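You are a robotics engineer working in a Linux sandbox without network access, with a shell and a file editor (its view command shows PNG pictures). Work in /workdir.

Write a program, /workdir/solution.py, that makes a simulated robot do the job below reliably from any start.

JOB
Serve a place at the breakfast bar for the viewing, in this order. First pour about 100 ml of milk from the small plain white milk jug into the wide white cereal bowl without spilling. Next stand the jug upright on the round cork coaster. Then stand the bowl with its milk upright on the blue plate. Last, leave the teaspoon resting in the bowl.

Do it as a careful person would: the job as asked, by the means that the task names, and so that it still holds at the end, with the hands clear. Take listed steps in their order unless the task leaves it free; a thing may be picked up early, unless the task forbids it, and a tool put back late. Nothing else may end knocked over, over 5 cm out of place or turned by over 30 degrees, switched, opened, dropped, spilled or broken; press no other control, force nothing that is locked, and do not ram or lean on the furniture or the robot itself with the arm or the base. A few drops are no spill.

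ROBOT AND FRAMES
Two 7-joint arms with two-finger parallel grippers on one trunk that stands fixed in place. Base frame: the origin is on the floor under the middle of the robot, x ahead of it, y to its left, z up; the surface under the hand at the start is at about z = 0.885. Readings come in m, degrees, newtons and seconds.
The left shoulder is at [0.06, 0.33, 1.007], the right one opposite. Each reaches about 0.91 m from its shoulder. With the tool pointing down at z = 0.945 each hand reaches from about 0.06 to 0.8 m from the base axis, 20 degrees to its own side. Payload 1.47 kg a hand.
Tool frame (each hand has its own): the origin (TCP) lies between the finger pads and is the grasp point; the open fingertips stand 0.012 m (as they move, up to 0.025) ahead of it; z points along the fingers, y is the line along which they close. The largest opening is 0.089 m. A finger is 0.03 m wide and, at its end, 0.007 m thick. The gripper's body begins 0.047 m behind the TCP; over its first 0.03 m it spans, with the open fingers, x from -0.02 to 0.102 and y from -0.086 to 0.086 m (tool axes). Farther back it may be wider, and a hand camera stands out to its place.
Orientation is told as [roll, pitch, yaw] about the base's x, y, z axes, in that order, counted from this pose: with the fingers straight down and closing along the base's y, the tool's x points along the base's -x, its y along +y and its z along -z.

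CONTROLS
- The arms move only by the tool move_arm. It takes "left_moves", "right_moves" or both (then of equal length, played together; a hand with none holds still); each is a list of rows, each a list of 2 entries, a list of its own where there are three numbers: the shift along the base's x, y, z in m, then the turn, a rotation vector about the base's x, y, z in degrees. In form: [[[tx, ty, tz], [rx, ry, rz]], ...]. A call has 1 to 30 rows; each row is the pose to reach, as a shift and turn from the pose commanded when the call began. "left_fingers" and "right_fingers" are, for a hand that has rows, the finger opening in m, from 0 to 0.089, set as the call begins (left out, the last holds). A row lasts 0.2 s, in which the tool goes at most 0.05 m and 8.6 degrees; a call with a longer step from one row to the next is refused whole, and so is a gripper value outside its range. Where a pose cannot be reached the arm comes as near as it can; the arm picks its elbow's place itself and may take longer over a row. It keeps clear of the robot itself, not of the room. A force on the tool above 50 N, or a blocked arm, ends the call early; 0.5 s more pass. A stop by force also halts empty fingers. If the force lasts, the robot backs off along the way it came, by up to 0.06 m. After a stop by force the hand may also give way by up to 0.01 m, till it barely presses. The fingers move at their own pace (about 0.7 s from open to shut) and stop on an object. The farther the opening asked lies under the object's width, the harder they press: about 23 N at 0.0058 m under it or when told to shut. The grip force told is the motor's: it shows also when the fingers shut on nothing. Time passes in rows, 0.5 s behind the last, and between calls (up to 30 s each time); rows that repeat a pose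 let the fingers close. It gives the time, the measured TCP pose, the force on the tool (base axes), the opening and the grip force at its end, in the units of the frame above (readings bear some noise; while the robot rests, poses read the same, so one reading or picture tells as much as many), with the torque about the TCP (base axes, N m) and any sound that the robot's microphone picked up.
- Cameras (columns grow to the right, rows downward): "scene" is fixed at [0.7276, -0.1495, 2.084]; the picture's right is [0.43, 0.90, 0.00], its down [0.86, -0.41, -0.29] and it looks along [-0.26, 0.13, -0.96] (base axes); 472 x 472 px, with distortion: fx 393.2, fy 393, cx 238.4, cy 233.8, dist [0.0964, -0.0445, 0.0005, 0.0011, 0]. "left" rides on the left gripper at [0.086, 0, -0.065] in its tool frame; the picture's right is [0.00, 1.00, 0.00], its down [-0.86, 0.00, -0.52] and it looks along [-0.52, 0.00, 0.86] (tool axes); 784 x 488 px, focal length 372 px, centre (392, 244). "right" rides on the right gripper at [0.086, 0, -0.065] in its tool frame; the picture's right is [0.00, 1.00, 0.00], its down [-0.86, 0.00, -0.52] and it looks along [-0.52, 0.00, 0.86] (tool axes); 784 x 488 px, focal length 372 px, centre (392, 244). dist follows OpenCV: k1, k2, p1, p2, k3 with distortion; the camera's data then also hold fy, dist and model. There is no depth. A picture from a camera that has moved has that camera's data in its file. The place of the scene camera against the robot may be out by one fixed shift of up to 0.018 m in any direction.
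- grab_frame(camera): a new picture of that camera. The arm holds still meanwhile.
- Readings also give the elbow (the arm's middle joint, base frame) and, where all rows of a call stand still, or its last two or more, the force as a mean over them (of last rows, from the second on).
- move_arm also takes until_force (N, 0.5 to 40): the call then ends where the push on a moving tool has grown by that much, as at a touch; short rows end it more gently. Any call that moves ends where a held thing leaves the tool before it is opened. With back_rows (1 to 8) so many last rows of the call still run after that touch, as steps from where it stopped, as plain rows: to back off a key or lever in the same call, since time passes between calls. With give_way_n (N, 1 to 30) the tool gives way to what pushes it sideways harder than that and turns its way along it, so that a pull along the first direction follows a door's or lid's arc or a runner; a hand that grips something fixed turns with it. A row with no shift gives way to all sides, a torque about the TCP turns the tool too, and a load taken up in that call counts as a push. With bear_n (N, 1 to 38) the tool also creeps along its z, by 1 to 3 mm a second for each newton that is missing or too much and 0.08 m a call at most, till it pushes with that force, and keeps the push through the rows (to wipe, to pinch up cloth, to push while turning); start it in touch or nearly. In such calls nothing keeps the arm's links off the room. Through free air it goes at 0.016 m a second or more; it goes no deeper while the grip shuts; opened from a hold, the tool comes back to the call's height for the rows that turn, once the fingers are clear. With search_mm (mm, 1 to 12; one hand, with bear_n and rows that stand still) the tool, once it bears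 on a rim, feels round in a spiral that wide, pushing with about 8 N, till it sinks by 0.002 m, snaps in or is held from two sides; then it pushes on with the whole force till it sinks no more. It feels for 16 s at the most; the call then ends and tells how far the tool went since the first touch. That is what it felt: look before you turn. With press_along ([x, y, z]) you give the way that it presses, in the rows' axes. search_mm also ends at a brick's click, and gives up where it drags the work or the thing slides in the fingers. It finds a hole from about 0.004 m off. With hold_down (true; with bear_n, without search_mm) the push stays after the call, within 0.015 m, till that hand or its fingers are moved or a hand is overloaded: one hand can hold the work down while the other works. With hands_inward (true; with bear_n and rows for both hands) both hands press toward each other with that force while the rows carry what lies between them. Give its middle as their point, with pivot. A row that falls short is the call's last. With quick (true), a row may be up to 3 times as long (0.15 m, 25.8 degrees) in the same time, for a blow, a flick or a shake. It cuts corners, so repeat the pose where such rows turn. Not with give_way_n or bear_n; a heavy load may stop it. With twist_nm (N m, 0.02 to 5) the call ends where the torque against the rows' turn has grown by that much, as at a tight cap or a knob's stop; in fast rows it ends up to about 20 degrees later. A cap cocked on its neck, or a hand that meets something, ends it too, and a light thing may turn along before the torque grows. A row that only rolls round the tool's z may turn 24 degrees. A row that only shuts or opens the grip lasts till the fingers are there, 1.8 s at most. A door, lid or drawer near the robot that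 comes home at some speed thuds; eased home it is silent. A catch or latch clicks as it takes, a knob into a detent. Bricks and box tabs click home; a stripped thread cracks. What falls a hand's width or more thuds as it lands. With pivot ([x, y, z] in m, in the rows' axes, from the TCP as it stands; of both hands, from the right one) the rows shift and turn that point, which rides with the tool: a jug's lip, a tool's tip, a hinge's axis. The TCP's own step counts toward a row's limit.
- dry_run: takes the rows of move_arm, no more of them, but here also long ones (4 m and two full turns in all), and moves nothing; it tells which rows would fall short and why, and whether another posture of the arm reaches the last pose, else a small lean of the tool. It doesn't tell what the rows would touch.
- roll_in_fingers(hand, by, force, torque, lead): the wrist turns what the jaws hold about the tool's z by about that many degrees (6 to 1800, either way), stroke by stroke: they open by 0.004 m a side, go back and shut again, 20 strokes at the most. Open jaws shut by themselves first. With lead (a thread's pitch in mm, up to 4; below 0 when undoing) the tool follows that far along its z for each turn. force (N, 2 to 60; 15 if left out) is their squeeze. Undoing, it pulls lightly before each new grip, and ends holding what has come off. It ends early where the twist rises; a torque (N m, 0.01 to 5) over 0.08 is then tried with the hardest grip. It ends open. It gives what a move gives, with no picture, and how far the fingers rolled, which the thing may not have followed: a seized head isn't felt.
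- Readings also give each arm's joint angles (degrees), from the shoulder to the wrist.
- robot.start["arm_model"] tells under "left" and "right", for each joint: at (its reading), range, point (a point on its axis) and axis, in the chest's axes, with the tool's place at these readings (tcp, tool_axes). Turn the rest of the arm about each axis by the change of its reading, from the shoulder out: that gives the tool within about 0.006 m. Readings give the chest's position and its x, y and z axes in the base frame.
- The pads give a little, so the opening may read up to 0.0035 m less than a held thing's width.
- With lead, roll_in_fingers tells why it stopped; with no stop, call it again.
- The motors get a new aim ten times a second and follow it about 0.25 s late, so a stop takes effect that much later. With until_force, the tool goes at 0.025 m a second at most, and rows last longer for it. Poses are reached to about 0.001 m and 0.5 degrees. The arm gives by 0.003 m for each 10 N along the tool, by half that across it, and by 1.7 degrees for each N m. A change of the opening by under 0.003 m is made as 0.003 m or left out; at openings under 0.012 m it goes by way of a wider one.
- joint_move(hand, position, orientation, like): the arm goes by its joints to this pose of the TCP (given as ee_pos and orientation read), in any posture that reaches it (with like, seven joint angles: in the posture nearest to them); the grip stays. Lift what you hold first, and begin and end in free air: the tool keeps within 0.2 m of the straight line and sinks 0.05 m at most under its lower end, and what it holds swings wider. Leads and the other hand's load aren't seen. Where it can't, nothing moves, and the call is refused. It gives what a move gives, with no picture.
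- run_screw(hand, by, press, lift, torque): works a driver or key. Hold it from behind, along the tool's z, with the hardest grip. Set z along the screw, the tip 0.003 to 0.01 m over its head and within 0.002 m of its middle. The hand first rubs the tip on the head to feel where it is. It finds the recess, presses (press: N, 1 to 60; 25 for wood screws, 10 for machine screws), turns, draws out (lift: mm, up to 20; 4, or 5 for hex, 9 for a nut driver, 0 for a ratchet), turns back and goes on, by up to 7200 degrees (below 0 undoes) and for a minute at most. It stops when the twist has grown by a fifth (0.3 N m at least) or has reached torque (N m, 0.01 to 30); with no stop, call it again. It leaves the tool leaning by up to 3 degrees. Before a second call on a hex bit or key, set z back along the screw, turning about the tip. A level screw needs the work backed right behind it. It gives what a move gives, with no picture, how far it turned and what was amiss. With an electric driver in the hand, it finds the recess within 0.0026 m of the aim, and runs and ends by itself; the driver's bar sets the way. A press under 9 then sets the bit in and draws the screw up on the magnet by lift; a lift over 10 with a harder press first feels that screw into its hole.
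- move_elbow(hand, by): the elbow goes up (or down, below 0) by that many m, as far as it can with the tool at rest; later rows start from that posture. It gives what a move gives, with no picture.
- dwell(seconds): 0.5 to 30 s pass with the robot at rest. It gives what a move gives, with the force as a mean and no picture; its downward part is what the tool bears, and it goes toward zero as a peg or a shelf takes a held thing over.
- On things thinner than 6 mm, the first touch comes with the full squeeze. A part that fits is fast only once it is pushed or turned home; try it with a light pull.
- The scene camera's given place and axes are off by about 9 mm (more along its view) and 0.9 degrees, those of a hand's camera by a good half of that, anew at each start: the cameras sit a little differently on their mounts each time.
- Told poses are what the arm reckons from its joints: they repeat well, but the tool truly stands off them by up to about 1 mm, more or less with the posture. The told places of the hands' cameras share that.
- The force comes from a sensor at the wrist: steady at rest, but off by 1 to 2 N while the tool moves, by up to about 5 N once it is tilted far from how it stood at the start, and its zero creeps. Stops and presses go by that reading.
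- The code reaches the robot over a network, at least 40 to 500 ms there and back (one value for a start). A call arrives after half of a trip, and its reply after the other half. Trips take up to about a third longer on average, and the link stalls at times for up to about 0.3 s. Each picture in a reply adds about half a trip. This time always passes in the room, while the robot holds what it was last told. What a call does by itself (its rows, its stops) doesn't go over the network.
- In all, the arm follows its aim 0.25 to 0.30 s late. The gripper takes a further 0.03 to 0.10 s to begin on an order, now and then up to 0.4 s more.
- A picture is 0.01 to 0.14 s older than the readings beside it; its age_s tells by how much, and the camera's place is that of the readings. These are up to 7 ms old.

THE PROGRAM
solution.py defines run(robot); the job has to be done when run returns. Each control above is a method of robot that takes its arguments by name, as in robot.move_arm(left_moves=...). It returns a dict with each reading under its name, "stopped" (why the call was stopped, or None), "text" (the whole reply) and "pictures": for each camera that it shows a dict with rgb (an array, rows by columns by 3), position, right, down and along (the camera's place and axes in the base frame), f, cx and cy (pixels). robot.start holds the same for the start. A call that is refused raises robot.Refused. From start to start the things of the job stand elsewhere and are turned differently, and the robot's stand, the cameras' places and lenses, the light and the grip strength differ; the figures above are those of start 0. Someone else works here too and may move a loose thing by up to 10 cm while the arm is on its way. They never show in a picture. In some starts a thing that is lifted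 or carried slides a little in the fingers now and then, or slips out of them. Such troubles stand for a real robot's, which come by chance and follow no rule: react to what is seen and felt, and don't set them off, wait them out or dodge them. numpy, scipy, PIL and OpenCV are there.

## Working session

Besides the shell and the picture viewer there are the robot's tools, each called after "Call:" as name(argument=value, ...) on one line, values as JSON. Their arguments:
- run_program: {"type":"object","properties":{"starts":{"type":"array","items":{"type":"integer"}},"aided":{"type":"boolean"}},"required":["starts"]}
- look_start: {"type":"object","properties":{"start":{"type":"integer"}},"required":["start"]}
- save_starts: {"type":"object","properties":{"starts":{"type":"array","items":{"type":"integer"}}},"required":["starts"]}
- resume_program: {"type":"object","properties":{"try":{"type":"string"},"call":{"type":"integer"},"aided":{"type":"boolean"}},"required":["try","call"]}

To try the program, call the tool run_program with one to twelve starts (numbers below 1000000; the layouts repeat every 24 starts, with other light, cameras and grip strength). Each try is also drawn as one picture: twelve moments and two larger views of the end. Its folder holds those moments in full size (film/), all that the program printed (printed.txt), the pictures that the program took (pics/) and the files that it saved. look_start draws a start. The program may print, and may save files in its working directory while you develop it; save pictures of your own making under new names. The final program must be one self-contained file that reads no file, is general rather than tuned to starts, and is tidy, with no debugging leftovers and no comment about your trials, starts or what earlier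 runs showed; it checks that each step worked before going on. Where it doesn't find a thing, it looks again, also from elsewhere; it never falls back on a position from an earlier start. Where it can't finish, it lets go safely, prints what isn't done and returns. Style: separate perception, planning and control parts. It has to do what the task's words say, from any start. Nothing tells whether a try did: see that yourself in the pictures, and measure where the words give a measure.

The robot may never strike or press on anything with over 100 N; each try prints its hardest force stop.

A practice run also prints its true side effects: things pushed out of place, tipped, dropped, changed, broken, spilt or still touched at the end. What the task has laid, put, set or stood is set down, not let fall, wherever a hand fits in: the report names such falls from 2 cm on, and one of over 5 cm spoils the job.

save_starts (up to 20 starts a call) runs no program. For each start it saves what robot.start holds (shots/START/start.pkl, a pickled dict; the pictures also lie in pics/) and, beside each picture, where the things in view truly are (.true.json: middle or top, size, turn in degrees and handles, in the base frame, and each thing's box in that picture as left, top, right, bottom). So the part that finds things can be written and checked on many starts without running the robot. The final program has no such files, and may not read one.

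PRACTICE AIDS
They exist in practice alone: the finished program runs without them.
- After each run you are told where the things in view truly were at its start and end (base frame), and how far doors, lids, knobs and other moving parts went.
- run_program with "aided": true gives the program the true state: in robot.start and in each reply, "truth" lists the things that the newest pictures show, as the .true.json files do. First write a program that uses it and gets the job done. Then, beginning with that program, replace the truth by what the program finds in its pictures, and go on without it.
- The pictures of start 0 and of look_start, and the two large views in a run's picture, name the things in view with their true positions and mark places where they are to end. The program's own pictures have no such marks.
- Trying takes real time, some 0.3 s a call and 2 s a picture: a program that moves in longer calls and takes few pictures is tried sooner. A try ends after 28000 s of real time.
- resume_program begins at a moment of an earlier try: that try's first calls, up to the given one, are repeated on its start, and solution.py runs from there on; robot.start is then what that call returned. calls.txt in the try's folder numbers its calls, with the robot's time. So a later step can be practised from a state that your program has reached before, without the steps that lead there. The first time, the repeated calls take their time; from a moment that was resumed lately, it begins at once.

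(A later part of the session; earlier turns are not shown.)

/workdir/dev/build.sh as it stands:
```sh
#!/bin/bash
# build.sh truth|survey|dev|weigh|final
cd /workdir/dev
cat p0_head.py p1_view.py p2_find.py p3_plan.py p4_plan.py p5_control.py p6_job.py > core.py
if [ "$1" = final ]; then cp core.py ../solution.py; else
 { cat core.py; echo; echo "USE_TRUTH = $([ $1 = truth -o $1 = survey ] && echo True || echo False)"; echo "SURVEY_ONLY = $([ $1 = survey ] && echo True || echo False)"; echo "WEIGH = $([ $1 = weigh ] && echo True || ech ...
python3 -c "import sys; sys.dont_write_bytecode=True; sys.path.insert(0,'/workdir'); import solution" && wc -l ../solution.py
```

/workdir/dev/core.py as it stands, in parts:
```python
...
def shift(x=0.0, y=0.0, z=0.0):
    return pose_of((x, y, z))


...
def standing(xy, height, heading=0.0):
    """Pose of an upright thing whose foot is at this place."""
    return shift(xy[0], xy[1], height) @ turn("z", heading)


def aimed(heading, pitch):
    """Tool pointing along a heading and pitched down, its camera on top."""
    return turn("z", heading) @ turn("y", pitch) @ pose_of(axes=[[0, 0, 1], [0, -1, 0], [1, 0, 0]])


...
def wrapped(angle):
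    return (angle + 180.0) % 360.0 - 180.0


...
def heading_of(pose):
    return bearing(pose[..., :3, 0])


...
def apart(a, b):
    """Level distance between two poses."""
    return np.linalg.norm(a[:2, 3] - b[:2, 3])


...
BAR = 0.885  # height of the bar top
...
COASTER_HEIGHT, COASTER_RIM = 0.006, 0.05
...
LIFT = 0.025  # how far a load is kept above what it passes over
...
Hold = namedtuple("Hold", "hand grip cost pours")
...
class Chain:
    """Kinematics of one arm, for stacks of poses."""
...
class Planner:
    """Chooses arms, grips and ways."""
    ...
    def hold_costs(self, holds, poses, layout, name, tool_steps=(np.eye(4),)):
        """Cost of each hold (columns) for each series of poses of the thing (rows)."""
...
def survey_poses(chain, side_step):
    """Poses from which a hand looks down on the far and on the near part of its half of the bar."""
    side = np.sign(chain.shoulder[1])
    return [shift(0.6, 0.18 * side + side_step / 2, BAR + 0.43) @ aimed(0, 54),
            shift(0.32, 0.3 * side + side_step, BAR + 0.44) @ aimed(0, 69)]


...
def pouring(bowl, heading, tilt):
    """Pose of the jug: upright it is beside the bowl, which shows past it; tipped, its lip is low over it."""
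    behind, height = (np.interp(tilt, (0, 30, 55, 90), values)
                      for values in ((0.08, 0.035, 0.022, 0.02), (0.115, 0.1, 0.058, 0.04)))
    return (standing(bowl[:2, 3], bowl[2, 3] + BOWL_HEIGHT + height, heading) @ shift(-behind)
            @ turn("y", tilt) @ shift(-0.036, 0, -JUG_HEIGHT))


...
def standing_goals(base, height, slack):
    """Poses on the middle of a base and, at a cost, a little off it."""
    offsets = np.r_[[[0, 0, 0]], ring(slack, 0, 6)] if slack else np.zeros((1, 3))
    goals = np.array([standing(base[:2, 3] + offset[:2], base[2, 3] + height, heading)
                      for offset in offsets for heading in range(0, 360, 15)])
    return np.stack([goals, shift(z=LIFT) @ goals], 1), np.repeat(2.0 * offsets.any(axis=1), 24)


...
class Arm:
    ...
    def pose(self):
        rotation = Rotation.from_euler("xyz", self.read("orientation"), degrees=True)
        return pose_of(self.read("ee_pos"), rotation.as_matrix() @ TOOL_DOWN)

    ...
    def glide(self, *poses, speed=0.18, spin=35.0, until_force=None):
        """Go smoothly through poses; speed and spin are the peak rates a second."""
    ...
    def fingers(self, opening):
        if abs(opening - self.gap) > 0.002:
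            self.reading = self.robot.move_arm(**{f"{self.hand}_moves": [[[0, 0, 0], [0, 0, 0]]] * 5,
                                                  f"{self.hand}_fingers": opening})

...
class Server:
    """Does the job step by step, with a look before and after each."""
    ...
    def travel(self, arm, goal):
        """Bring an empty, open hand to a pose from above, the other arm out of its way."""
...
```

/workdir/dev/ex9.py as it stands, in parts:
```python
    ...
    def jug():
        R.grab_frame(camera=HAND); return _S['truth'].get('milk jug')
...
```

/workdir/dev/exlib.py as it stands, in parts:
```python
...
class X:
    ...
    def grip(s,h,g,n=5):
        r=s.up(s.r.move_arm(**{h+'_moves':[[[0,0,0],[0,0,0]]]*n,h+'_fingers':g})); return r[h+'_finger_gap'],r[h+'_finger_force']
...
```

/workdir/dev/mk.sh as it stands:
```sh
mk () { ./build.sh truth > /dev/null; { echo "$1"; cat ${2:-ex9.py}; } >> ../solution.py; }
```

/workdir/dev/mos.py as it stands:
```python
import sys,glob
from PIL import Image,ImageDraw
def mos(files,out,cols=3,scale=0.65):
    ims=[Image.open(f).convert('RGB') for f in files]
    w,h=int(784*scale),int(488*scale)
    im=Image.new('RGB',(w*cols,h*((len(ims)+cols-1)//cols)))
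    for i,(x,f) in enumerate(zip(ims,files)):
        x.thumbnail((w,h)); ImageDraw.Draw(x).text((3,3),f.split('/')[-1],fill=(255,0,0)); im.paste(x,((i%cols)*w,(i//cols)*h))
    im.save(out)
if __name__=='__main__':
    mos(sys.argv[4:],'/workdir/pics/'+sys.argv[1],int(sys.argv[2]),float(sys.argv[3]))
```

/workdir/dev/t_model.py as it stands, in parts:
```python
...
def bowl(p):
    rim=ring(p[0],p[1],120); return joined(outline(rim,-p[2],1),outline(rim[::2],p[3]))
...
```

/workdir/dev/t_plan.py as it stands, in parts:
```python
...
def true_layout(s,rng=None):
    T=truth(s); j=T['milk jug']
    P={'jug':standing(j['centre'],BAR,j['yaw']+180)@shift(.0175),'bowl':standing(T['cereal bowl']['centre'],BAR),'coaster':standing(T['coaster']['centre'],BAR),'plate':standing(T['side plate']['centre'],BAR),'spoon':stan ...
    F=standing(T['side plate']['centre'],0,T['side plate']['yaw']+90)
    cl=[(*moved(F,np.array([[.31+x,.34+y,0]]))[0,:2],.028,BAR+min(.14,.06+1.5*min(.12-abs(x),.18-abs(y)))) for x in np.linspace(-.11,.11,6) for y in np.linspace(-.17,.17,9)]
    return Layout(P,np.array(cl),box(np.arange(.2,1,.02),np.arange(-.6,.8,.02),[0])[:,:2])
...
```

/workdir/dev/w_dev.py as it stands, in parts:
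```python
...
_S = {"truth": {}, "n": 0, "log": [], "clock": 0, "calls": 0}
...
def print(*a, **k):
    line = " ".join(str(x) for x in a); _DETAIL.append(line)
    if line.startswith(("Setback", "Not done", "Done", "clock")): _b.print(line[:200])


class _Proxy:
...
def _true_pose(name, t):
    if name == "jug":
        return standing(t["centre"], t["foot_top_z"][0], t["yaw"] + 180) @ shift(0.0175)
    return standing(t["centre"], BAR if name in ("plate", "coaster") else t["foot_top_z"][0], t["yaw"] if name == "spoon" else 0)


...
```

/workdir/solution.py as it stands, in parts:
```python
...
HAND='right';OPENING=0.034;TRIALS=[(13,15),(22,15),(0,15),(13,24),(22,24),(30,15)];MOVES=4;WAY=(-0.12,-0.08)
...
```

Call:
run_program(starts=[61,13,37], aided=true)

```text
start 61: the program ran to its end; ended at 50 s after 35 calls; force stops 0; side effects: milk jug is still touched; picture: runs/024_start61/film.png
truly, at the start (base frame, m): milk jug middle [0.759, 0.05, 0.935], turned 161.0 degrees; cereal bowl middle [0.505, -0.202, 0.919], turned -145.0 degrees; coaster middle [0.848, -0.086, 0.888], turned -89.0 degrees; side plate middle [0.4, 0.115, 0.903], turned -90.0 degrees; teaspoon middle [0.332, 0.421, 0.892], turned -176.0 degrees; dinner plate middle [0.4, 0.115, 0.899], turned -90.0 degrees; round place mat middle [0.4, 0.115, 0.886], turned -90.0 degrees
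truly, at the end (base frame, m): milk jug middle [0.754, 0.02, 0.946], turned -168.0 degrees; cereal bowl middle [0.505, -0.202, 0.919], turned -145.0 degrees; coaster middle [0.848, -0.086, 0.888], turned -89.0 degrees; side plate middle [0.4, 0.115, 0.903], turned -90.0 degrees; teaspoon middle [0.332, 0.421, 0.892], turned -176.0 degrees; dinner plate middle [0.4, 0.115, 0.899], turned -90.0 degrees; round place mat middle [0.4, 0.115, 0.886], turned -90.0 degrees; tea bag middle [0.78, 0.318, 0.894]; teacup middle [0.645, 0.35, 0.92], turned -110.0 degrees; teapot lid middle [0.76, 0.453, 0.992], turned -90.0 degrees

roll 13 pitch 15 in g33.6 d[-1.  2. -0.] tilt 0/0 y-3 |shut g14.4 d[2. 2. 4.] tilt 2/1 y-3 |open g34.1 d[3. 1. 0.] tilt 0/0 y-4 |

start 13: the program ran to its end; ended at 50 s after 35 calls; force stops 0; side effects: milk jug is still touched; picture: runs/024_start13/film.png
truly, at the start (base frame, m): milk jug middle [0.759, 0.05, 0.935], turned 161.0 degrees; cereal bowl middle [0.505, -0.202, 0.919], turned -145.0 degrees; coaster middle [0.848, -0.086, 0.888], turned -89.0 degrees; side plate middle [0.4, 0.115, 0.903], turned -90.0 degrees; teaspoon middle [0.332, 0.421, 0.892], turned -176.0 degrees; dinner plate middle [0.4, 0.115, 0.899], turned -90.0 degrees; round place mat middle [0.4, 0.115, 0.886], turned -90.0 degrees
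truly, at the end (base frame, m): milk jug middle [0.743, 0.023, 0.938], turned -163.0 degrees; cereal bowl middle [0.505, -0.202, 0.919], turned -145.0 degrees; coaster middle [0.848, -0.086, 0.888], turned -89.0 degrees; side plate middle [0.4, 0.115, 0.903], turned -90.0 degrees; teaspoon middle [0.332, 0.421, 0.892], turned -176.0 degrees; dinner plate middle [0.4, 0.115, 0.899], turned -90.0 degrees; round place mat middle [0.4, 0.115, 0.886], turned -90.0 degrees; tea bag middle [0.78, 0.318, 0.894]; teacup middle [0.645, 0.35, 0.92], turned -110.0 degrees; teapot lid middle [0.76, 0.453, 0.992], turned -90.0 degrees

roll 13 pitch 15 in g33.6 d[-0.  1. -1.] tilt 0/0 y-2 |shut g14.5 d[ 1. -1.  5.] tilt 5/0 y-4 |open g33.6 d[ 3. -3. -0.] tilt 0/0 y-9 |

start 37: the program ran to its end; ended at 267 s after 181 calls; force stops 0; side effects: none; picture: runs/024_start37/film.png
truly, at the start (base frame, m): milk jug middle [0.759, 0.05, 0.935], turned 161.0 degrees; cereal bowl middle [0.505, -0.202, 0.919], turned -145.0 degrees; coaster middle [0.848, -0.086, 0.888], turned -89.0 degrees; side plate middle [0.4, 0.115, 0.903], turned -90.0 degrees; teaspoon middle [0.332, 0.421, 0.892], turned -176.0 degrees; dinner plate middle [0.4, 0.115, 0.899], turned -90.0 degrees; round place mat middle [0.4, 0.115, 0.886], turned -90.0 degrees; teacup middle [0.645, 0.35, 0.92], turned -110.0 degrees
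truly, at the end (base frame, m): milk jug middle [0.771, 0.072, 0.935], turned 124.0 degrees; cereal bowl middle [0.505, -0.202, 0.919], turned -145.0 degrees; coaster middle [0.848, -0.086, 0.888], turned -89.0 degrees; side plate middle [0.4, 0.115, 0.903], turned -90.0 degrees; teaspoon middle [0.332, 0.421, 0.892], turned -176.0 degrees; dinner plate middle [0.4, 0.115, 0.899], turned -90.0 degrees; round place mat middle [0.4, 0.115, 0.886], turned -90.0 degrees; tea bag middle [0.78, 0.318, 0.894]; teacup middle [0.645, 0.35, 0.92], turned -110.0 degrees; teapot lid middle [0.76, 0.453, 0.992], turned -90.0 degrees; tea tray middle [0.71, 0.455, 0.893], turned -90.0 degrees

roll 13 pitch 15 in g33.6 d[-1.  2.  1.] tilt 0/0 y-2 |shut g14.4 d[2. 1. 5.] tilt 3/0 y-3 |open g33.9 d[ 3. -0.  0.] tilt 0/0 y-7 |
roll 22 pitch 15 touched [-4. -8.  3.]
in g33.6 d[-2. 16. -2.] tilt 0/0 y-12 |shut g0.0 d[-2. 20. -2.] tilt 0/0 y-17 | m-1 g0.0 d[ -1.  20. -27.] tilt 0/0 y-17 | m0 g0.0 d[ 86. 122. -60.] tilt 0/0 y-19 | m1 g0.0 d[ -0.  10. -30.] tilt 0/0 y-25 | m2 g0.0 d[ 87. 126. -61.] tilt 0/0 y-25 | m3 g0.0 d[ -1.  11. -30.] tilt 0/0 y-26 |open g33.9 d[ 1. 11. -0.] tilt 0/0 y-25 |
roll 0 pitch 15 in g34.6 d[ 0.  0. -0.] tilt 0/0 y0 |shut g15.7 d[ 0.  0. -2.] tilt 1/1 y-0 | m-1 g15.4 d[ 0. -1. -2.] tilt 3/1 y-1 |open g33.6 d[-2. -1. -1.] tilt 0/0 y-2 |
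roll 13 pitch 24 in g34.6 d[-0.  3. -0.] tilt 0/0 y-5 |shut g14.7 d[1. 3. 2.] tilt 1/0 y-5 |open g34.6 d[2. 3. 0.] tilt 0/0 y-7 |
roll 22 pitch 24 touched [-1. -1. -0.]
in g33.6 d[-0. 10.  1.] tilt 0/0 y-12 |shut g12.5 d[3. 9. 3.] tilt 1/1 y-12 |open g33.9 d[ 4. 10.  1.] tilt 0/0 y-12 |
roll 30 pitch 15 in g34.6 d[-1. 16. -1.] tilt 0/0 y-25 |shut g0.0 d[-2. 15. -1.] tilt 0/0 y-25 | m-1 g0.0 d[ -2.  15. -26.] tilt 0/0 y-25 | m0 g0.0 d[ 91. 141. -59.] tilt 0/0 y-37 | m1 g0.0 d[  5.  25. -29.] tilt 0/0 y-37 | m2 g0.0 d[ 91. 140. -61.] tilt 0/0 y-37 | m3 g0.0 d[  4.  23. -30.] tilt 0/0 y-37 |open g33.9 d[ 5. 24. -1.] tilt 0/0 y-37 |
```

```bash
cd /workdir/runs; P=($(ls 024_start61/pics/*.png | grep -v /000_)); Q=($(ls 024_start37/pics/*.png | grep -v /000_)); echo ${#P[@]}; python3 ../dev/mos.py a.png 3 0.65 ${P[1]} ${P[2]} ${P[3]} ${P[8]} ${P[9]} ${P[10]} ${Q[21]} ${Q[22]} ${Q[29]}
```

```text
11
```

View /workdir/pics/a.png

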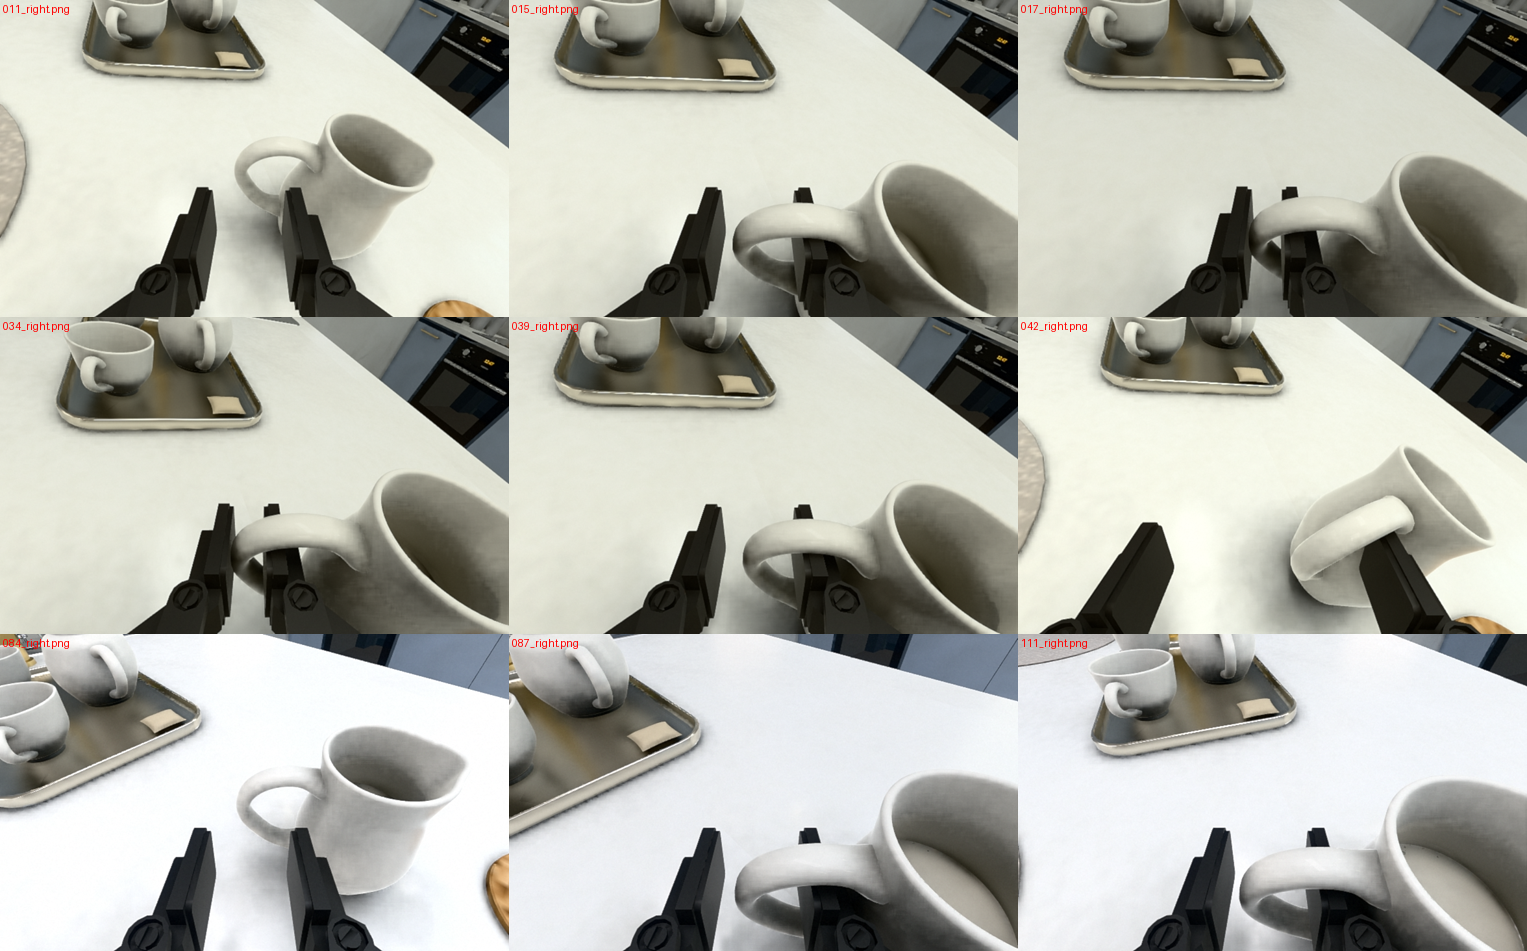

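```bash
cd /workdir/dev; mkdir -p old2; cp p*.py w_dev.py old2/; cat > t_h.py <<'EOF'
from t_plan import *
def handle_grips(pitches=(12,18,24)):
    return [(shift(-0.0655,0,0.063)@aimed(90*s,p),0.5*(p>20)+0.2*(p<15),True) for s in (1,-1) for p in pitches]
def look_pose(bowl,heading,side,ahead=0.17,lat=0.02):
    return standing(bowl[:2,3],BAR+0.085,heading)@shift(-lat,-side*ahead)
np.set_printoptions(precision=1)
for s in map(int,sys.argv[1:]):
    d=pickle.load(open(f'../shots/{s}/start.pkl','rb')); pl=Planner({h:Chain(d,h) for h in('left','right')}); L=true_layout(s)
    H=[Hold(h,*g) for h in ('left','right') for g in handle_grips()]
    J=L.poses['jug']
    first=pl.hold_costs(H,np.array([[J,shift(z=LIFT)@J]]),L,'jug',(np.eye(4),shift(z=-0.1)))[0]
    pour=[];pourl=[]
    for i,h in enumerate(H):
        side=np.sign(h.grip[1,2])
        G=np.array([[look_pose(L.poses['bowl'],hd,side)]+[pouring(L.poses['bowl'],hd,t) for t in (0,45,85)] for hd in range(0,360,15)])
        pour.append(pl.hold_costs([h],G[:,1:],L,'jug').min()); pourl.append(pl.hold_costs([h],G,L,'jug').min())
    co=pl.hold_costs(H,standing_goals(L.poses['coaster'],COASTER_HEIGHT,0)[0],L,'jug').min(axis=0)
    f=lambda a:' '.join('  - ' if not np.isfinite(x) else f'{x:4.1f}' for x in np.array(a).reshape(4,3).min(axis=1))
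    tot=first+np.array(pourl)+co
    print(f"{s:2d} jug({J[0,3]:.2f},{J[1,3]:5.2f},{heading_of(J):4.0f}) first",f(first),'| pour',f(pour),'| +look',f(pourl),'| co',f(co),'| tot',f(tot),flush=True)
EOF
python3 t_h.py $(seq 0 23)
```

```text
 0 jug(0.78,-0.22,  39) first   -   1.6   -   0.6 | pour  0.4  0.4  0.4  0.5 | +look  0.4  0.5  0.7  0.7 | co  0.3  0.3  0.1  0.1 | tot   -   2.4   -   1.5
 1 jug(0.84, 0.05, -17) first   -    -   1.0   -  | pour  0.7  0.7  0.5  0.5 | +look  0.7  0.7  0.8  0.7 | co  0.0  0.6  0.6  0.5 | tot   -    -   2.4   - 
 2 jug(0.70, 0.13,  17) first   -   3.3  1.1   -  | pour  0.4  0.5  0.5  0.4 | +look  0.6  0.6  0.7  0.7 | co   -    -   0.6  0.4 | tot   -    -   2.4   - 
 3 jug(0.83,-0.08,-107) first  0.2   -   1.6   -  | pour  0.5  0.6  0.4  0.5 | +look  0.6  0.6  0.7  0.6 | co  3.0   -   0.4  0.4 | tot   -    -   2.9   - 
 4 jug(0.92,-0.23,-139) first   -    -    -    -  | pour  0.6  0.4  0.4  0.5 | +look  0.7  0.8  0.8  0.7 | co  0.0  0.3  0.1  0.0 | tot   -    -    -    - 
 5 jug(0.76,-0.05, -57) first  0.5   -   1.4   -  | pour  0.6  0.7  0.5  0.6 | +look  0.6  0.7  0.7  0.7 | co  0.9  1.0  0.5  0.3 | tot  2.1   -   2.6   - 
 6 jug(0.90, 0.13,-139) first   -    -    -    -  | pour  0.6  0.7  0.6  0.6 | +look  0.6  0.7  0.7  0.7 | co  1.2  1.1  0.2  0.2 | tot   -    -    -    - 
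 7 jug(0.88, 0.04,  96) first   -    -    -   0.9 | pour  0.7  0.5  0.5  0.7 | +look  0.7  1.2  1.2  0.8 | co  0.0  0.0  0.2  0.2 | tot   -    -    -   1.9
 8 jug(0.76, 0.05, -39) first  0.6   -   0.9   -  | pour  0.7  0.7  0.5  0.5 | +look  0.7  0.7  0.8  0.6 | co  0.0  0.1  0.5  0.5 | tot  1.3   -   2.2   - 
 9 jug(0.76, 0.05,   0) first   -   5.3  0.5   -  | pour  0.8   -   0.7  0.6 | +look  0.8   -   1.5  0.7 | co   -    -   0.0  0.1 | tot   -    -   2.0   - 
10 jug(0.84,-0.14, 114) first   -    -    -   1.1 | pour  0.6  0.7  0.7  0.9 | +look  0.6  0.7  2.8  2.6 | co  0.1  0.2  0.0  0.0 | tot   -    -    -   3.7
11 jug(0.80,-0.23,-169) first   -    -    -    -  | pour  1.2   -   0.7  0.7 | +look  1.3   -   2.6  2.6 | co  0.1  0.1  0.2  0.5 | tot   -    -    -    - 
12 jug(0.72,-0.11,  64) first   -   1.1   -   0.8 | pour  0.4  0.4  0.6  0.6 | +look  0.5  0.5  0.7  0.7 | co   -    -   0.0  0.0 | tot   -    -    -   1.4
13 jug(0.78, 0.04, -19) first   -    -   0.6   -  | pour  0.5  0.6  0.5  0.4 | +look  0.5  0.6  0.8  0.7 | co  0.7  0.6  0.4  0.2 | tot   -    -   1.8   - 
14 jug(0.85, 0.07,   1) first   -  10.0   -    -  | pour   -    -   0.4  0.4 | +look   -    -   0.5  0.6 | co  0.1  0.2  0.2  0.0 | tot   -    -    -    - 
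15 jug(0.59, 0.25,-163) first  0.9   -    -    -  | pour  0.5  0.5  0.5  0.4 | +look  0.7  0.7  0.8  0.7 | co  0.0  0.0  0.0  0.0 | tot  1.6   -    -    - 
16 jug(0.79, 0.10, 173) first   -    -    -    -  | pour  0.6  0.7  0.6  0.7 | +look  1.0  0.7  0.7  0.7 | co  0.2  0.2  0.0  0.1 | tot   -    -    -    - 
17 jug(0.78, 0.19, -27) first  0.6   -   0.7   -  | pour  0.7  0.4  0.6  0.8 | +look  0.7  0.7  1.7  0.8 | co  0.3  0.3  0.0  0.0 | tot  1.6   -   2.4   - 
18 jug(0.87,-0.00,  -5) first   -    -    -    -  | pour  0.4  0.4  0.4  0.4 | +look  0.4  0.5  0.7  0.7 | co  0.2  0.1  0.3  0.6 | tot   -    -    -    - 
19 jug(0.85,-0.13,  74) first   -    -    -   0.7 | pour  1.7   -   1.0  1.1 | +look  1.7   -   1.4  1.6 | co   -    -   0.0  0.4 | tot   -    -    -   3.3
20 jug(0.84, 0.06,-140) first  6.6   -    -    -  | pour  0.4  0.4  0.5  0.4 | +look  0.8  0.7  0.8  0.7 | co   -    -   0.6  0.6 | tot   -    -    -    - 
21 jug(0.85,-0.04, -44) first   -    -   0.8   -  | pour  1.2   -   1.1  0.8 | +look  1.3   -   2.3  2.4 | co  1.3  1.4  0.6  0.6 | tot   -    -   3.8   - 
22 jug(0.81,-0.04,-115) first  1.2   -    -    -  | pour  0.7  0.8  0.5  0.5 | +look  1.0  1.0  0.6  0.6 | co   -    -   0.0  0.3 | tot   -    -    -    - 
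23 jug(0.87,-0.17, 110) first   -    -    -   0.7 | pour  0.6  0.5  0.5  0.7 | +look  0.7  0.8  1.3  0.7 | co   -    -   0.1  0.0 | tot   -    -    -   1.4
```

```bash
cd /workdir/dev; cat > ex11.py <<'EOF'

def run(robot):
    R=_Proxy(robot); S=Server(R); arm=S.arms[HAND]
    def jug():
        R.grab_frame(camera=HAND); t=_S['truth'].get('milk jug'); return t,_true_pose('jug',t)
    S.travel(arm,survey_poses(arm.chain,0)[0]); t,J=jug()
    G0=shift(-0.0655,0,0.063)@aimed(90,PITCH)
    S.travel(arm,J@G0@shift(z=-0.07)); arm.fingers(OPENING); J0=J
    for dx,dz in GRID:
        t,J=jug()
        if t['tilt']>5: break
        if abs(wrapped(heading_of(J)-heading_of(J0)))>20:
            arm.glide(J@G0@shift(z=-0.05)); arm.glide(J@G0,speed=.04); arm.fingers(0); arm.glide(shift(z=.01)@arm.pose); arm.glide(shift(z=.01)@J0@G0); arm.glide(J0@G0); arm.fingers(OPENING); arm.glide(arm.pose@shift(z=-.05),speed=.04); t,J=jug(); _b.print('reset')
        G=shift(dx/1000,0,dz/1000)@G0@shift(z=-0.005)
        arm.glide(J@G@shift(z=-0.04)); arm.glide(J@G,speed=0.03); t1,J1=jug()
        arm.glide(shift(z=-0.004)@J@G@shift(z=-0.04),speed=0.03); t2,J2=jug()
        _b.print(f"({dx},{dz}) in {wrapped(heading_of(J1)-heading_of(J)):.0f}/{apart(J,J1)*1000:.0f}/{t1['tilt']} out {wrapped(heading_of(J2)-heading_of(J1)):.0f}/{apart(J2,J1)*1000:.0f}/{t2['tilt']}",end='; ')
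EOF
. ./mk.sh; mk "HAND='right';OPENING=0.034;PITCH=18;GRID=[(0,0),(2,0),(0,-2),(2,-2),(0,2),(2,2),(-2,0),(-2,-2),(4,0),(4,2),(4,-2),(0,-4),(2,-4),(4,-4),(2,4),(4,4),(6,0),(6,2),(6,-2),(2,-6),(0,-6),(4,-6),(-2,-4),(-4,-2),(-4,0),(-2,2),(0,4),(8,2),(4,6)]" ex11.py
```

```text
(no output)
```

Call:
run_program(starts=[37,57], aided=true)

```text
start 37: the program ran to its end; ended at 363 s after 234 calls; force stops 0; side effects: none; picture: runs/025_start37/film.png
truly, at the start (base frame, m): milk jug middle [0.759, 0.05, 0.935], turned 161.0 degrees; cereal bowl middle [0.505, -0.202, 0.919], turned -145.0 degrees; coaster middle [0.848, -0.086, 0.888], turned -89.0 degrees; side plate middle [0.4, 0.115, 0.903], turned -90.0 degrees; teaspoon middle [0.332, 0.421, 0.892], turned -176.0 degrees; dinner plate middle [0.4, 0.115, 0.899], turned -90.0 degrees; round place mat middle [0.4, 0.115, 0.886], turned -90.0 degrees; teacup middle [0.645, 0.35, 0.92], turned -110.0 degrees
truly, at the end (base frame, m): milk jug middle [0.767, 0.064, 0.935], turned 138.0 degrees; cereal bowl middle [0.505, -0.202, 0.919], turned -145.0 degrees; coaster middle [0.848, -0.086, 0.888], turned -89.0 degrees; side plate middle [0.4, 0.115, 0.903], turned -90.0 degrees; teaspoon middle [0.332, 0.421, 0.892], turned -176.0 degrees; tea bag middle [0.78, 0.318, 0.894]; dinner plate middle [0.4, 0.115, 0.899], turned -90.0 degrees; round place mat middle [0.4, 0.115, 0.886], turned -90.0 degrees; teacup middle [0.645, 0.35, 0.92], turned -110.0 degrees; teapot lid middle [0.76, 0.453, 0.992], turned -90.0 degrees; tea tray middle [0.71, 0.455, 0.893], turned -90.0 degrees; teapot middle [0.76, 0.455, 0.936], turned -90.0 degrees
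(0,0) in 0/0/0 out 0/0/0; (2,0) in -1/1/0 out 1/1/0; (0,-2) in 0/0/0 out 0/0/0; (2,-2) in -3/2/0 out 0/1/0; (0,2) in 0/0/0 out 0/0/0; (2,2) in -3/2/0 out 1/1/0; (-2,0) in 0/0/0 out 0/0/0; (-2,-2) in 0/0/0 out 0/0/0; (4,0) in -6/5/0 out 0/0/0; (4,2) in -7/4/0 out 0/1/0; (4,-2) in -6/5/0 out 0/0/0; reset
(0,-4) in 0/0/0 out 0/0/0; (2,-4) in -1/1/0 out 0/0/0; (4,-4) in -5/4/0 out 0/0/0; (2,4) in -5/2/0 out 1/0/0; (4,4) in -20/10/0 out 0/0/0; reset
(6,0) in -13/11/0 out 0/0/0; (6,2) in -18/11/0 out 0/0/0; reset
(6,-2) in -10/9/0 out 1/0/0; (2,-6) in -3/2/0 out 0/0/0; (0,-6) in 0/0/0 out 0/0/0; (4,-6) in -6/6/0 out 0/0/0; reset
(-2,-4) in 0/0/0 out 0/0/0; (-4,-2) in 0/0/0 out 0/0/0; (-4,0) in 0/0/0 out 0/0/0; (-2,2) in 0/0/0 out 0/0/0; (0,4) in -2/0/0 out 0/0/0; (8,2) in -18/14/0 out 1/1/0; reset
(4,6) in -22/9/0 out 0/0/0;

start 57: the program ran to its end; ended at 284 s after 224 calls; force stops 0; side effects: none; picture: runs/025_start57/film.png
truly, at the start (base frame, m): milk jug middle [0.742, 0.047, 0.935], turned -180.0 degrees; cereal bowl middle [0.364, -0.442, 0.919], turned -31.0 degrees; coaster middle [0.857, -0.149, 0.888], turned -82.0 degrees; side plate middle [0.35, -0.035, 0.903], turned -90.0 degrees; teaspoon middle [0.387, 0.292, 0.892], turned 158.0 degrees; dinner plate middle [0.35, -0.035, 0.899], turned -90.0 degrees; round place mat middle [0.35, -0.035, 0.886], turned -90.0 degrees; teacup middle [0.595, 0.2, 0.92], turned -110.0 degrees
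truly, at the end (base frame, m): milk jug middle [0.758, 0.081, 0.935], turned 139.0 degrees; cereal bowl middle [0.364, -0.442, 0.919], turned -31.0 degrees; coaster middle [0.857, -0.149, 0.888], turned -82.0 degrees; side plate middle [0.35, -0.035, 0.903], turned -90.0 degrees; teaspoon middle [0.387, 0.292, 0.892], turned 158.0 degrees; tea bag middle [0.73, 0.168, 0.894]; teacup middle [0.595, 0.2, 0.92], turned -110.0 degrees; teapot lid middle [0.71, 0.303, 0.992], turned -90.0 degrees; teapot middle [0.71, 0.305, 0.936], turned -90.0 degrees; tea tray middle [0.66, 0.305, 0.893], turned -90.0 degrees; dinner plate middle [0.35, -0.035, 0.899], turned -90.0 degrees; round place mat middle [0.35, -0.035, 0.886], turned -90.0 degrees; teacup middle [0.595, 0.41, 0.92], turned 110.0 degrees; tea bag middle [0.73, 0.445, 0.894]
(0,0) in 0/0/0 out 0/0/0; (2,0) in -1/1/0 out 1/1/0; (0,-2) in 0/0/0 out 0/0/0; (2,-2) in -1/1/0 out 0/0/0; (0,2) in 0/0/0 out 0/0/0; (2,2) in 0/0/0 out 0/0/0; (-2,0) in 0/0/0 out 0/0/0; (-2,-2) in 0/0/0 out 0/0/0; (4,0) in -6/4/0 out 1/0/0; (4,2) in -8/4/0 out 0/0/0; (4,-2) in -5/5/0 out 0/0/0; (0,-4) in 0/0/0 out 0/1/0; (2,-4) in -3/2/0 out 0/0/0; reset
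(4,-4) in -5/4/0 out 0/0/0; (2,4) in -4/2/0 out 1/0/0; (4,4) in -18/8/0 out 0/0/0; reset
(6,0) in -11/8/0 out 1/1/0; (6,2) in -17/11/0 out 0/0/0; reset
(6,-2) in -11/8/0 out 1/0/0; (2,-6) in -5/4/0 out 0/0/0; (0,-6) in -1/1/0 out 0/0/0; (4,-6) in -7/5/0 out 3/0/0; (-2,-4) in 0/0/0 out 0/0/0; (-4,-2) in 0/0/0 out 0/0/0; (-4,0) in 0/0/0 out 0/0/0; (-2,2) in 0/0/0 out 0/0/0; (0,4) in -3/1/0 out 0/0/0; reset
(8,2) in -18/13/0 out 0/0/0; (4,6) in -23/10/0 out 0/0/0;
```

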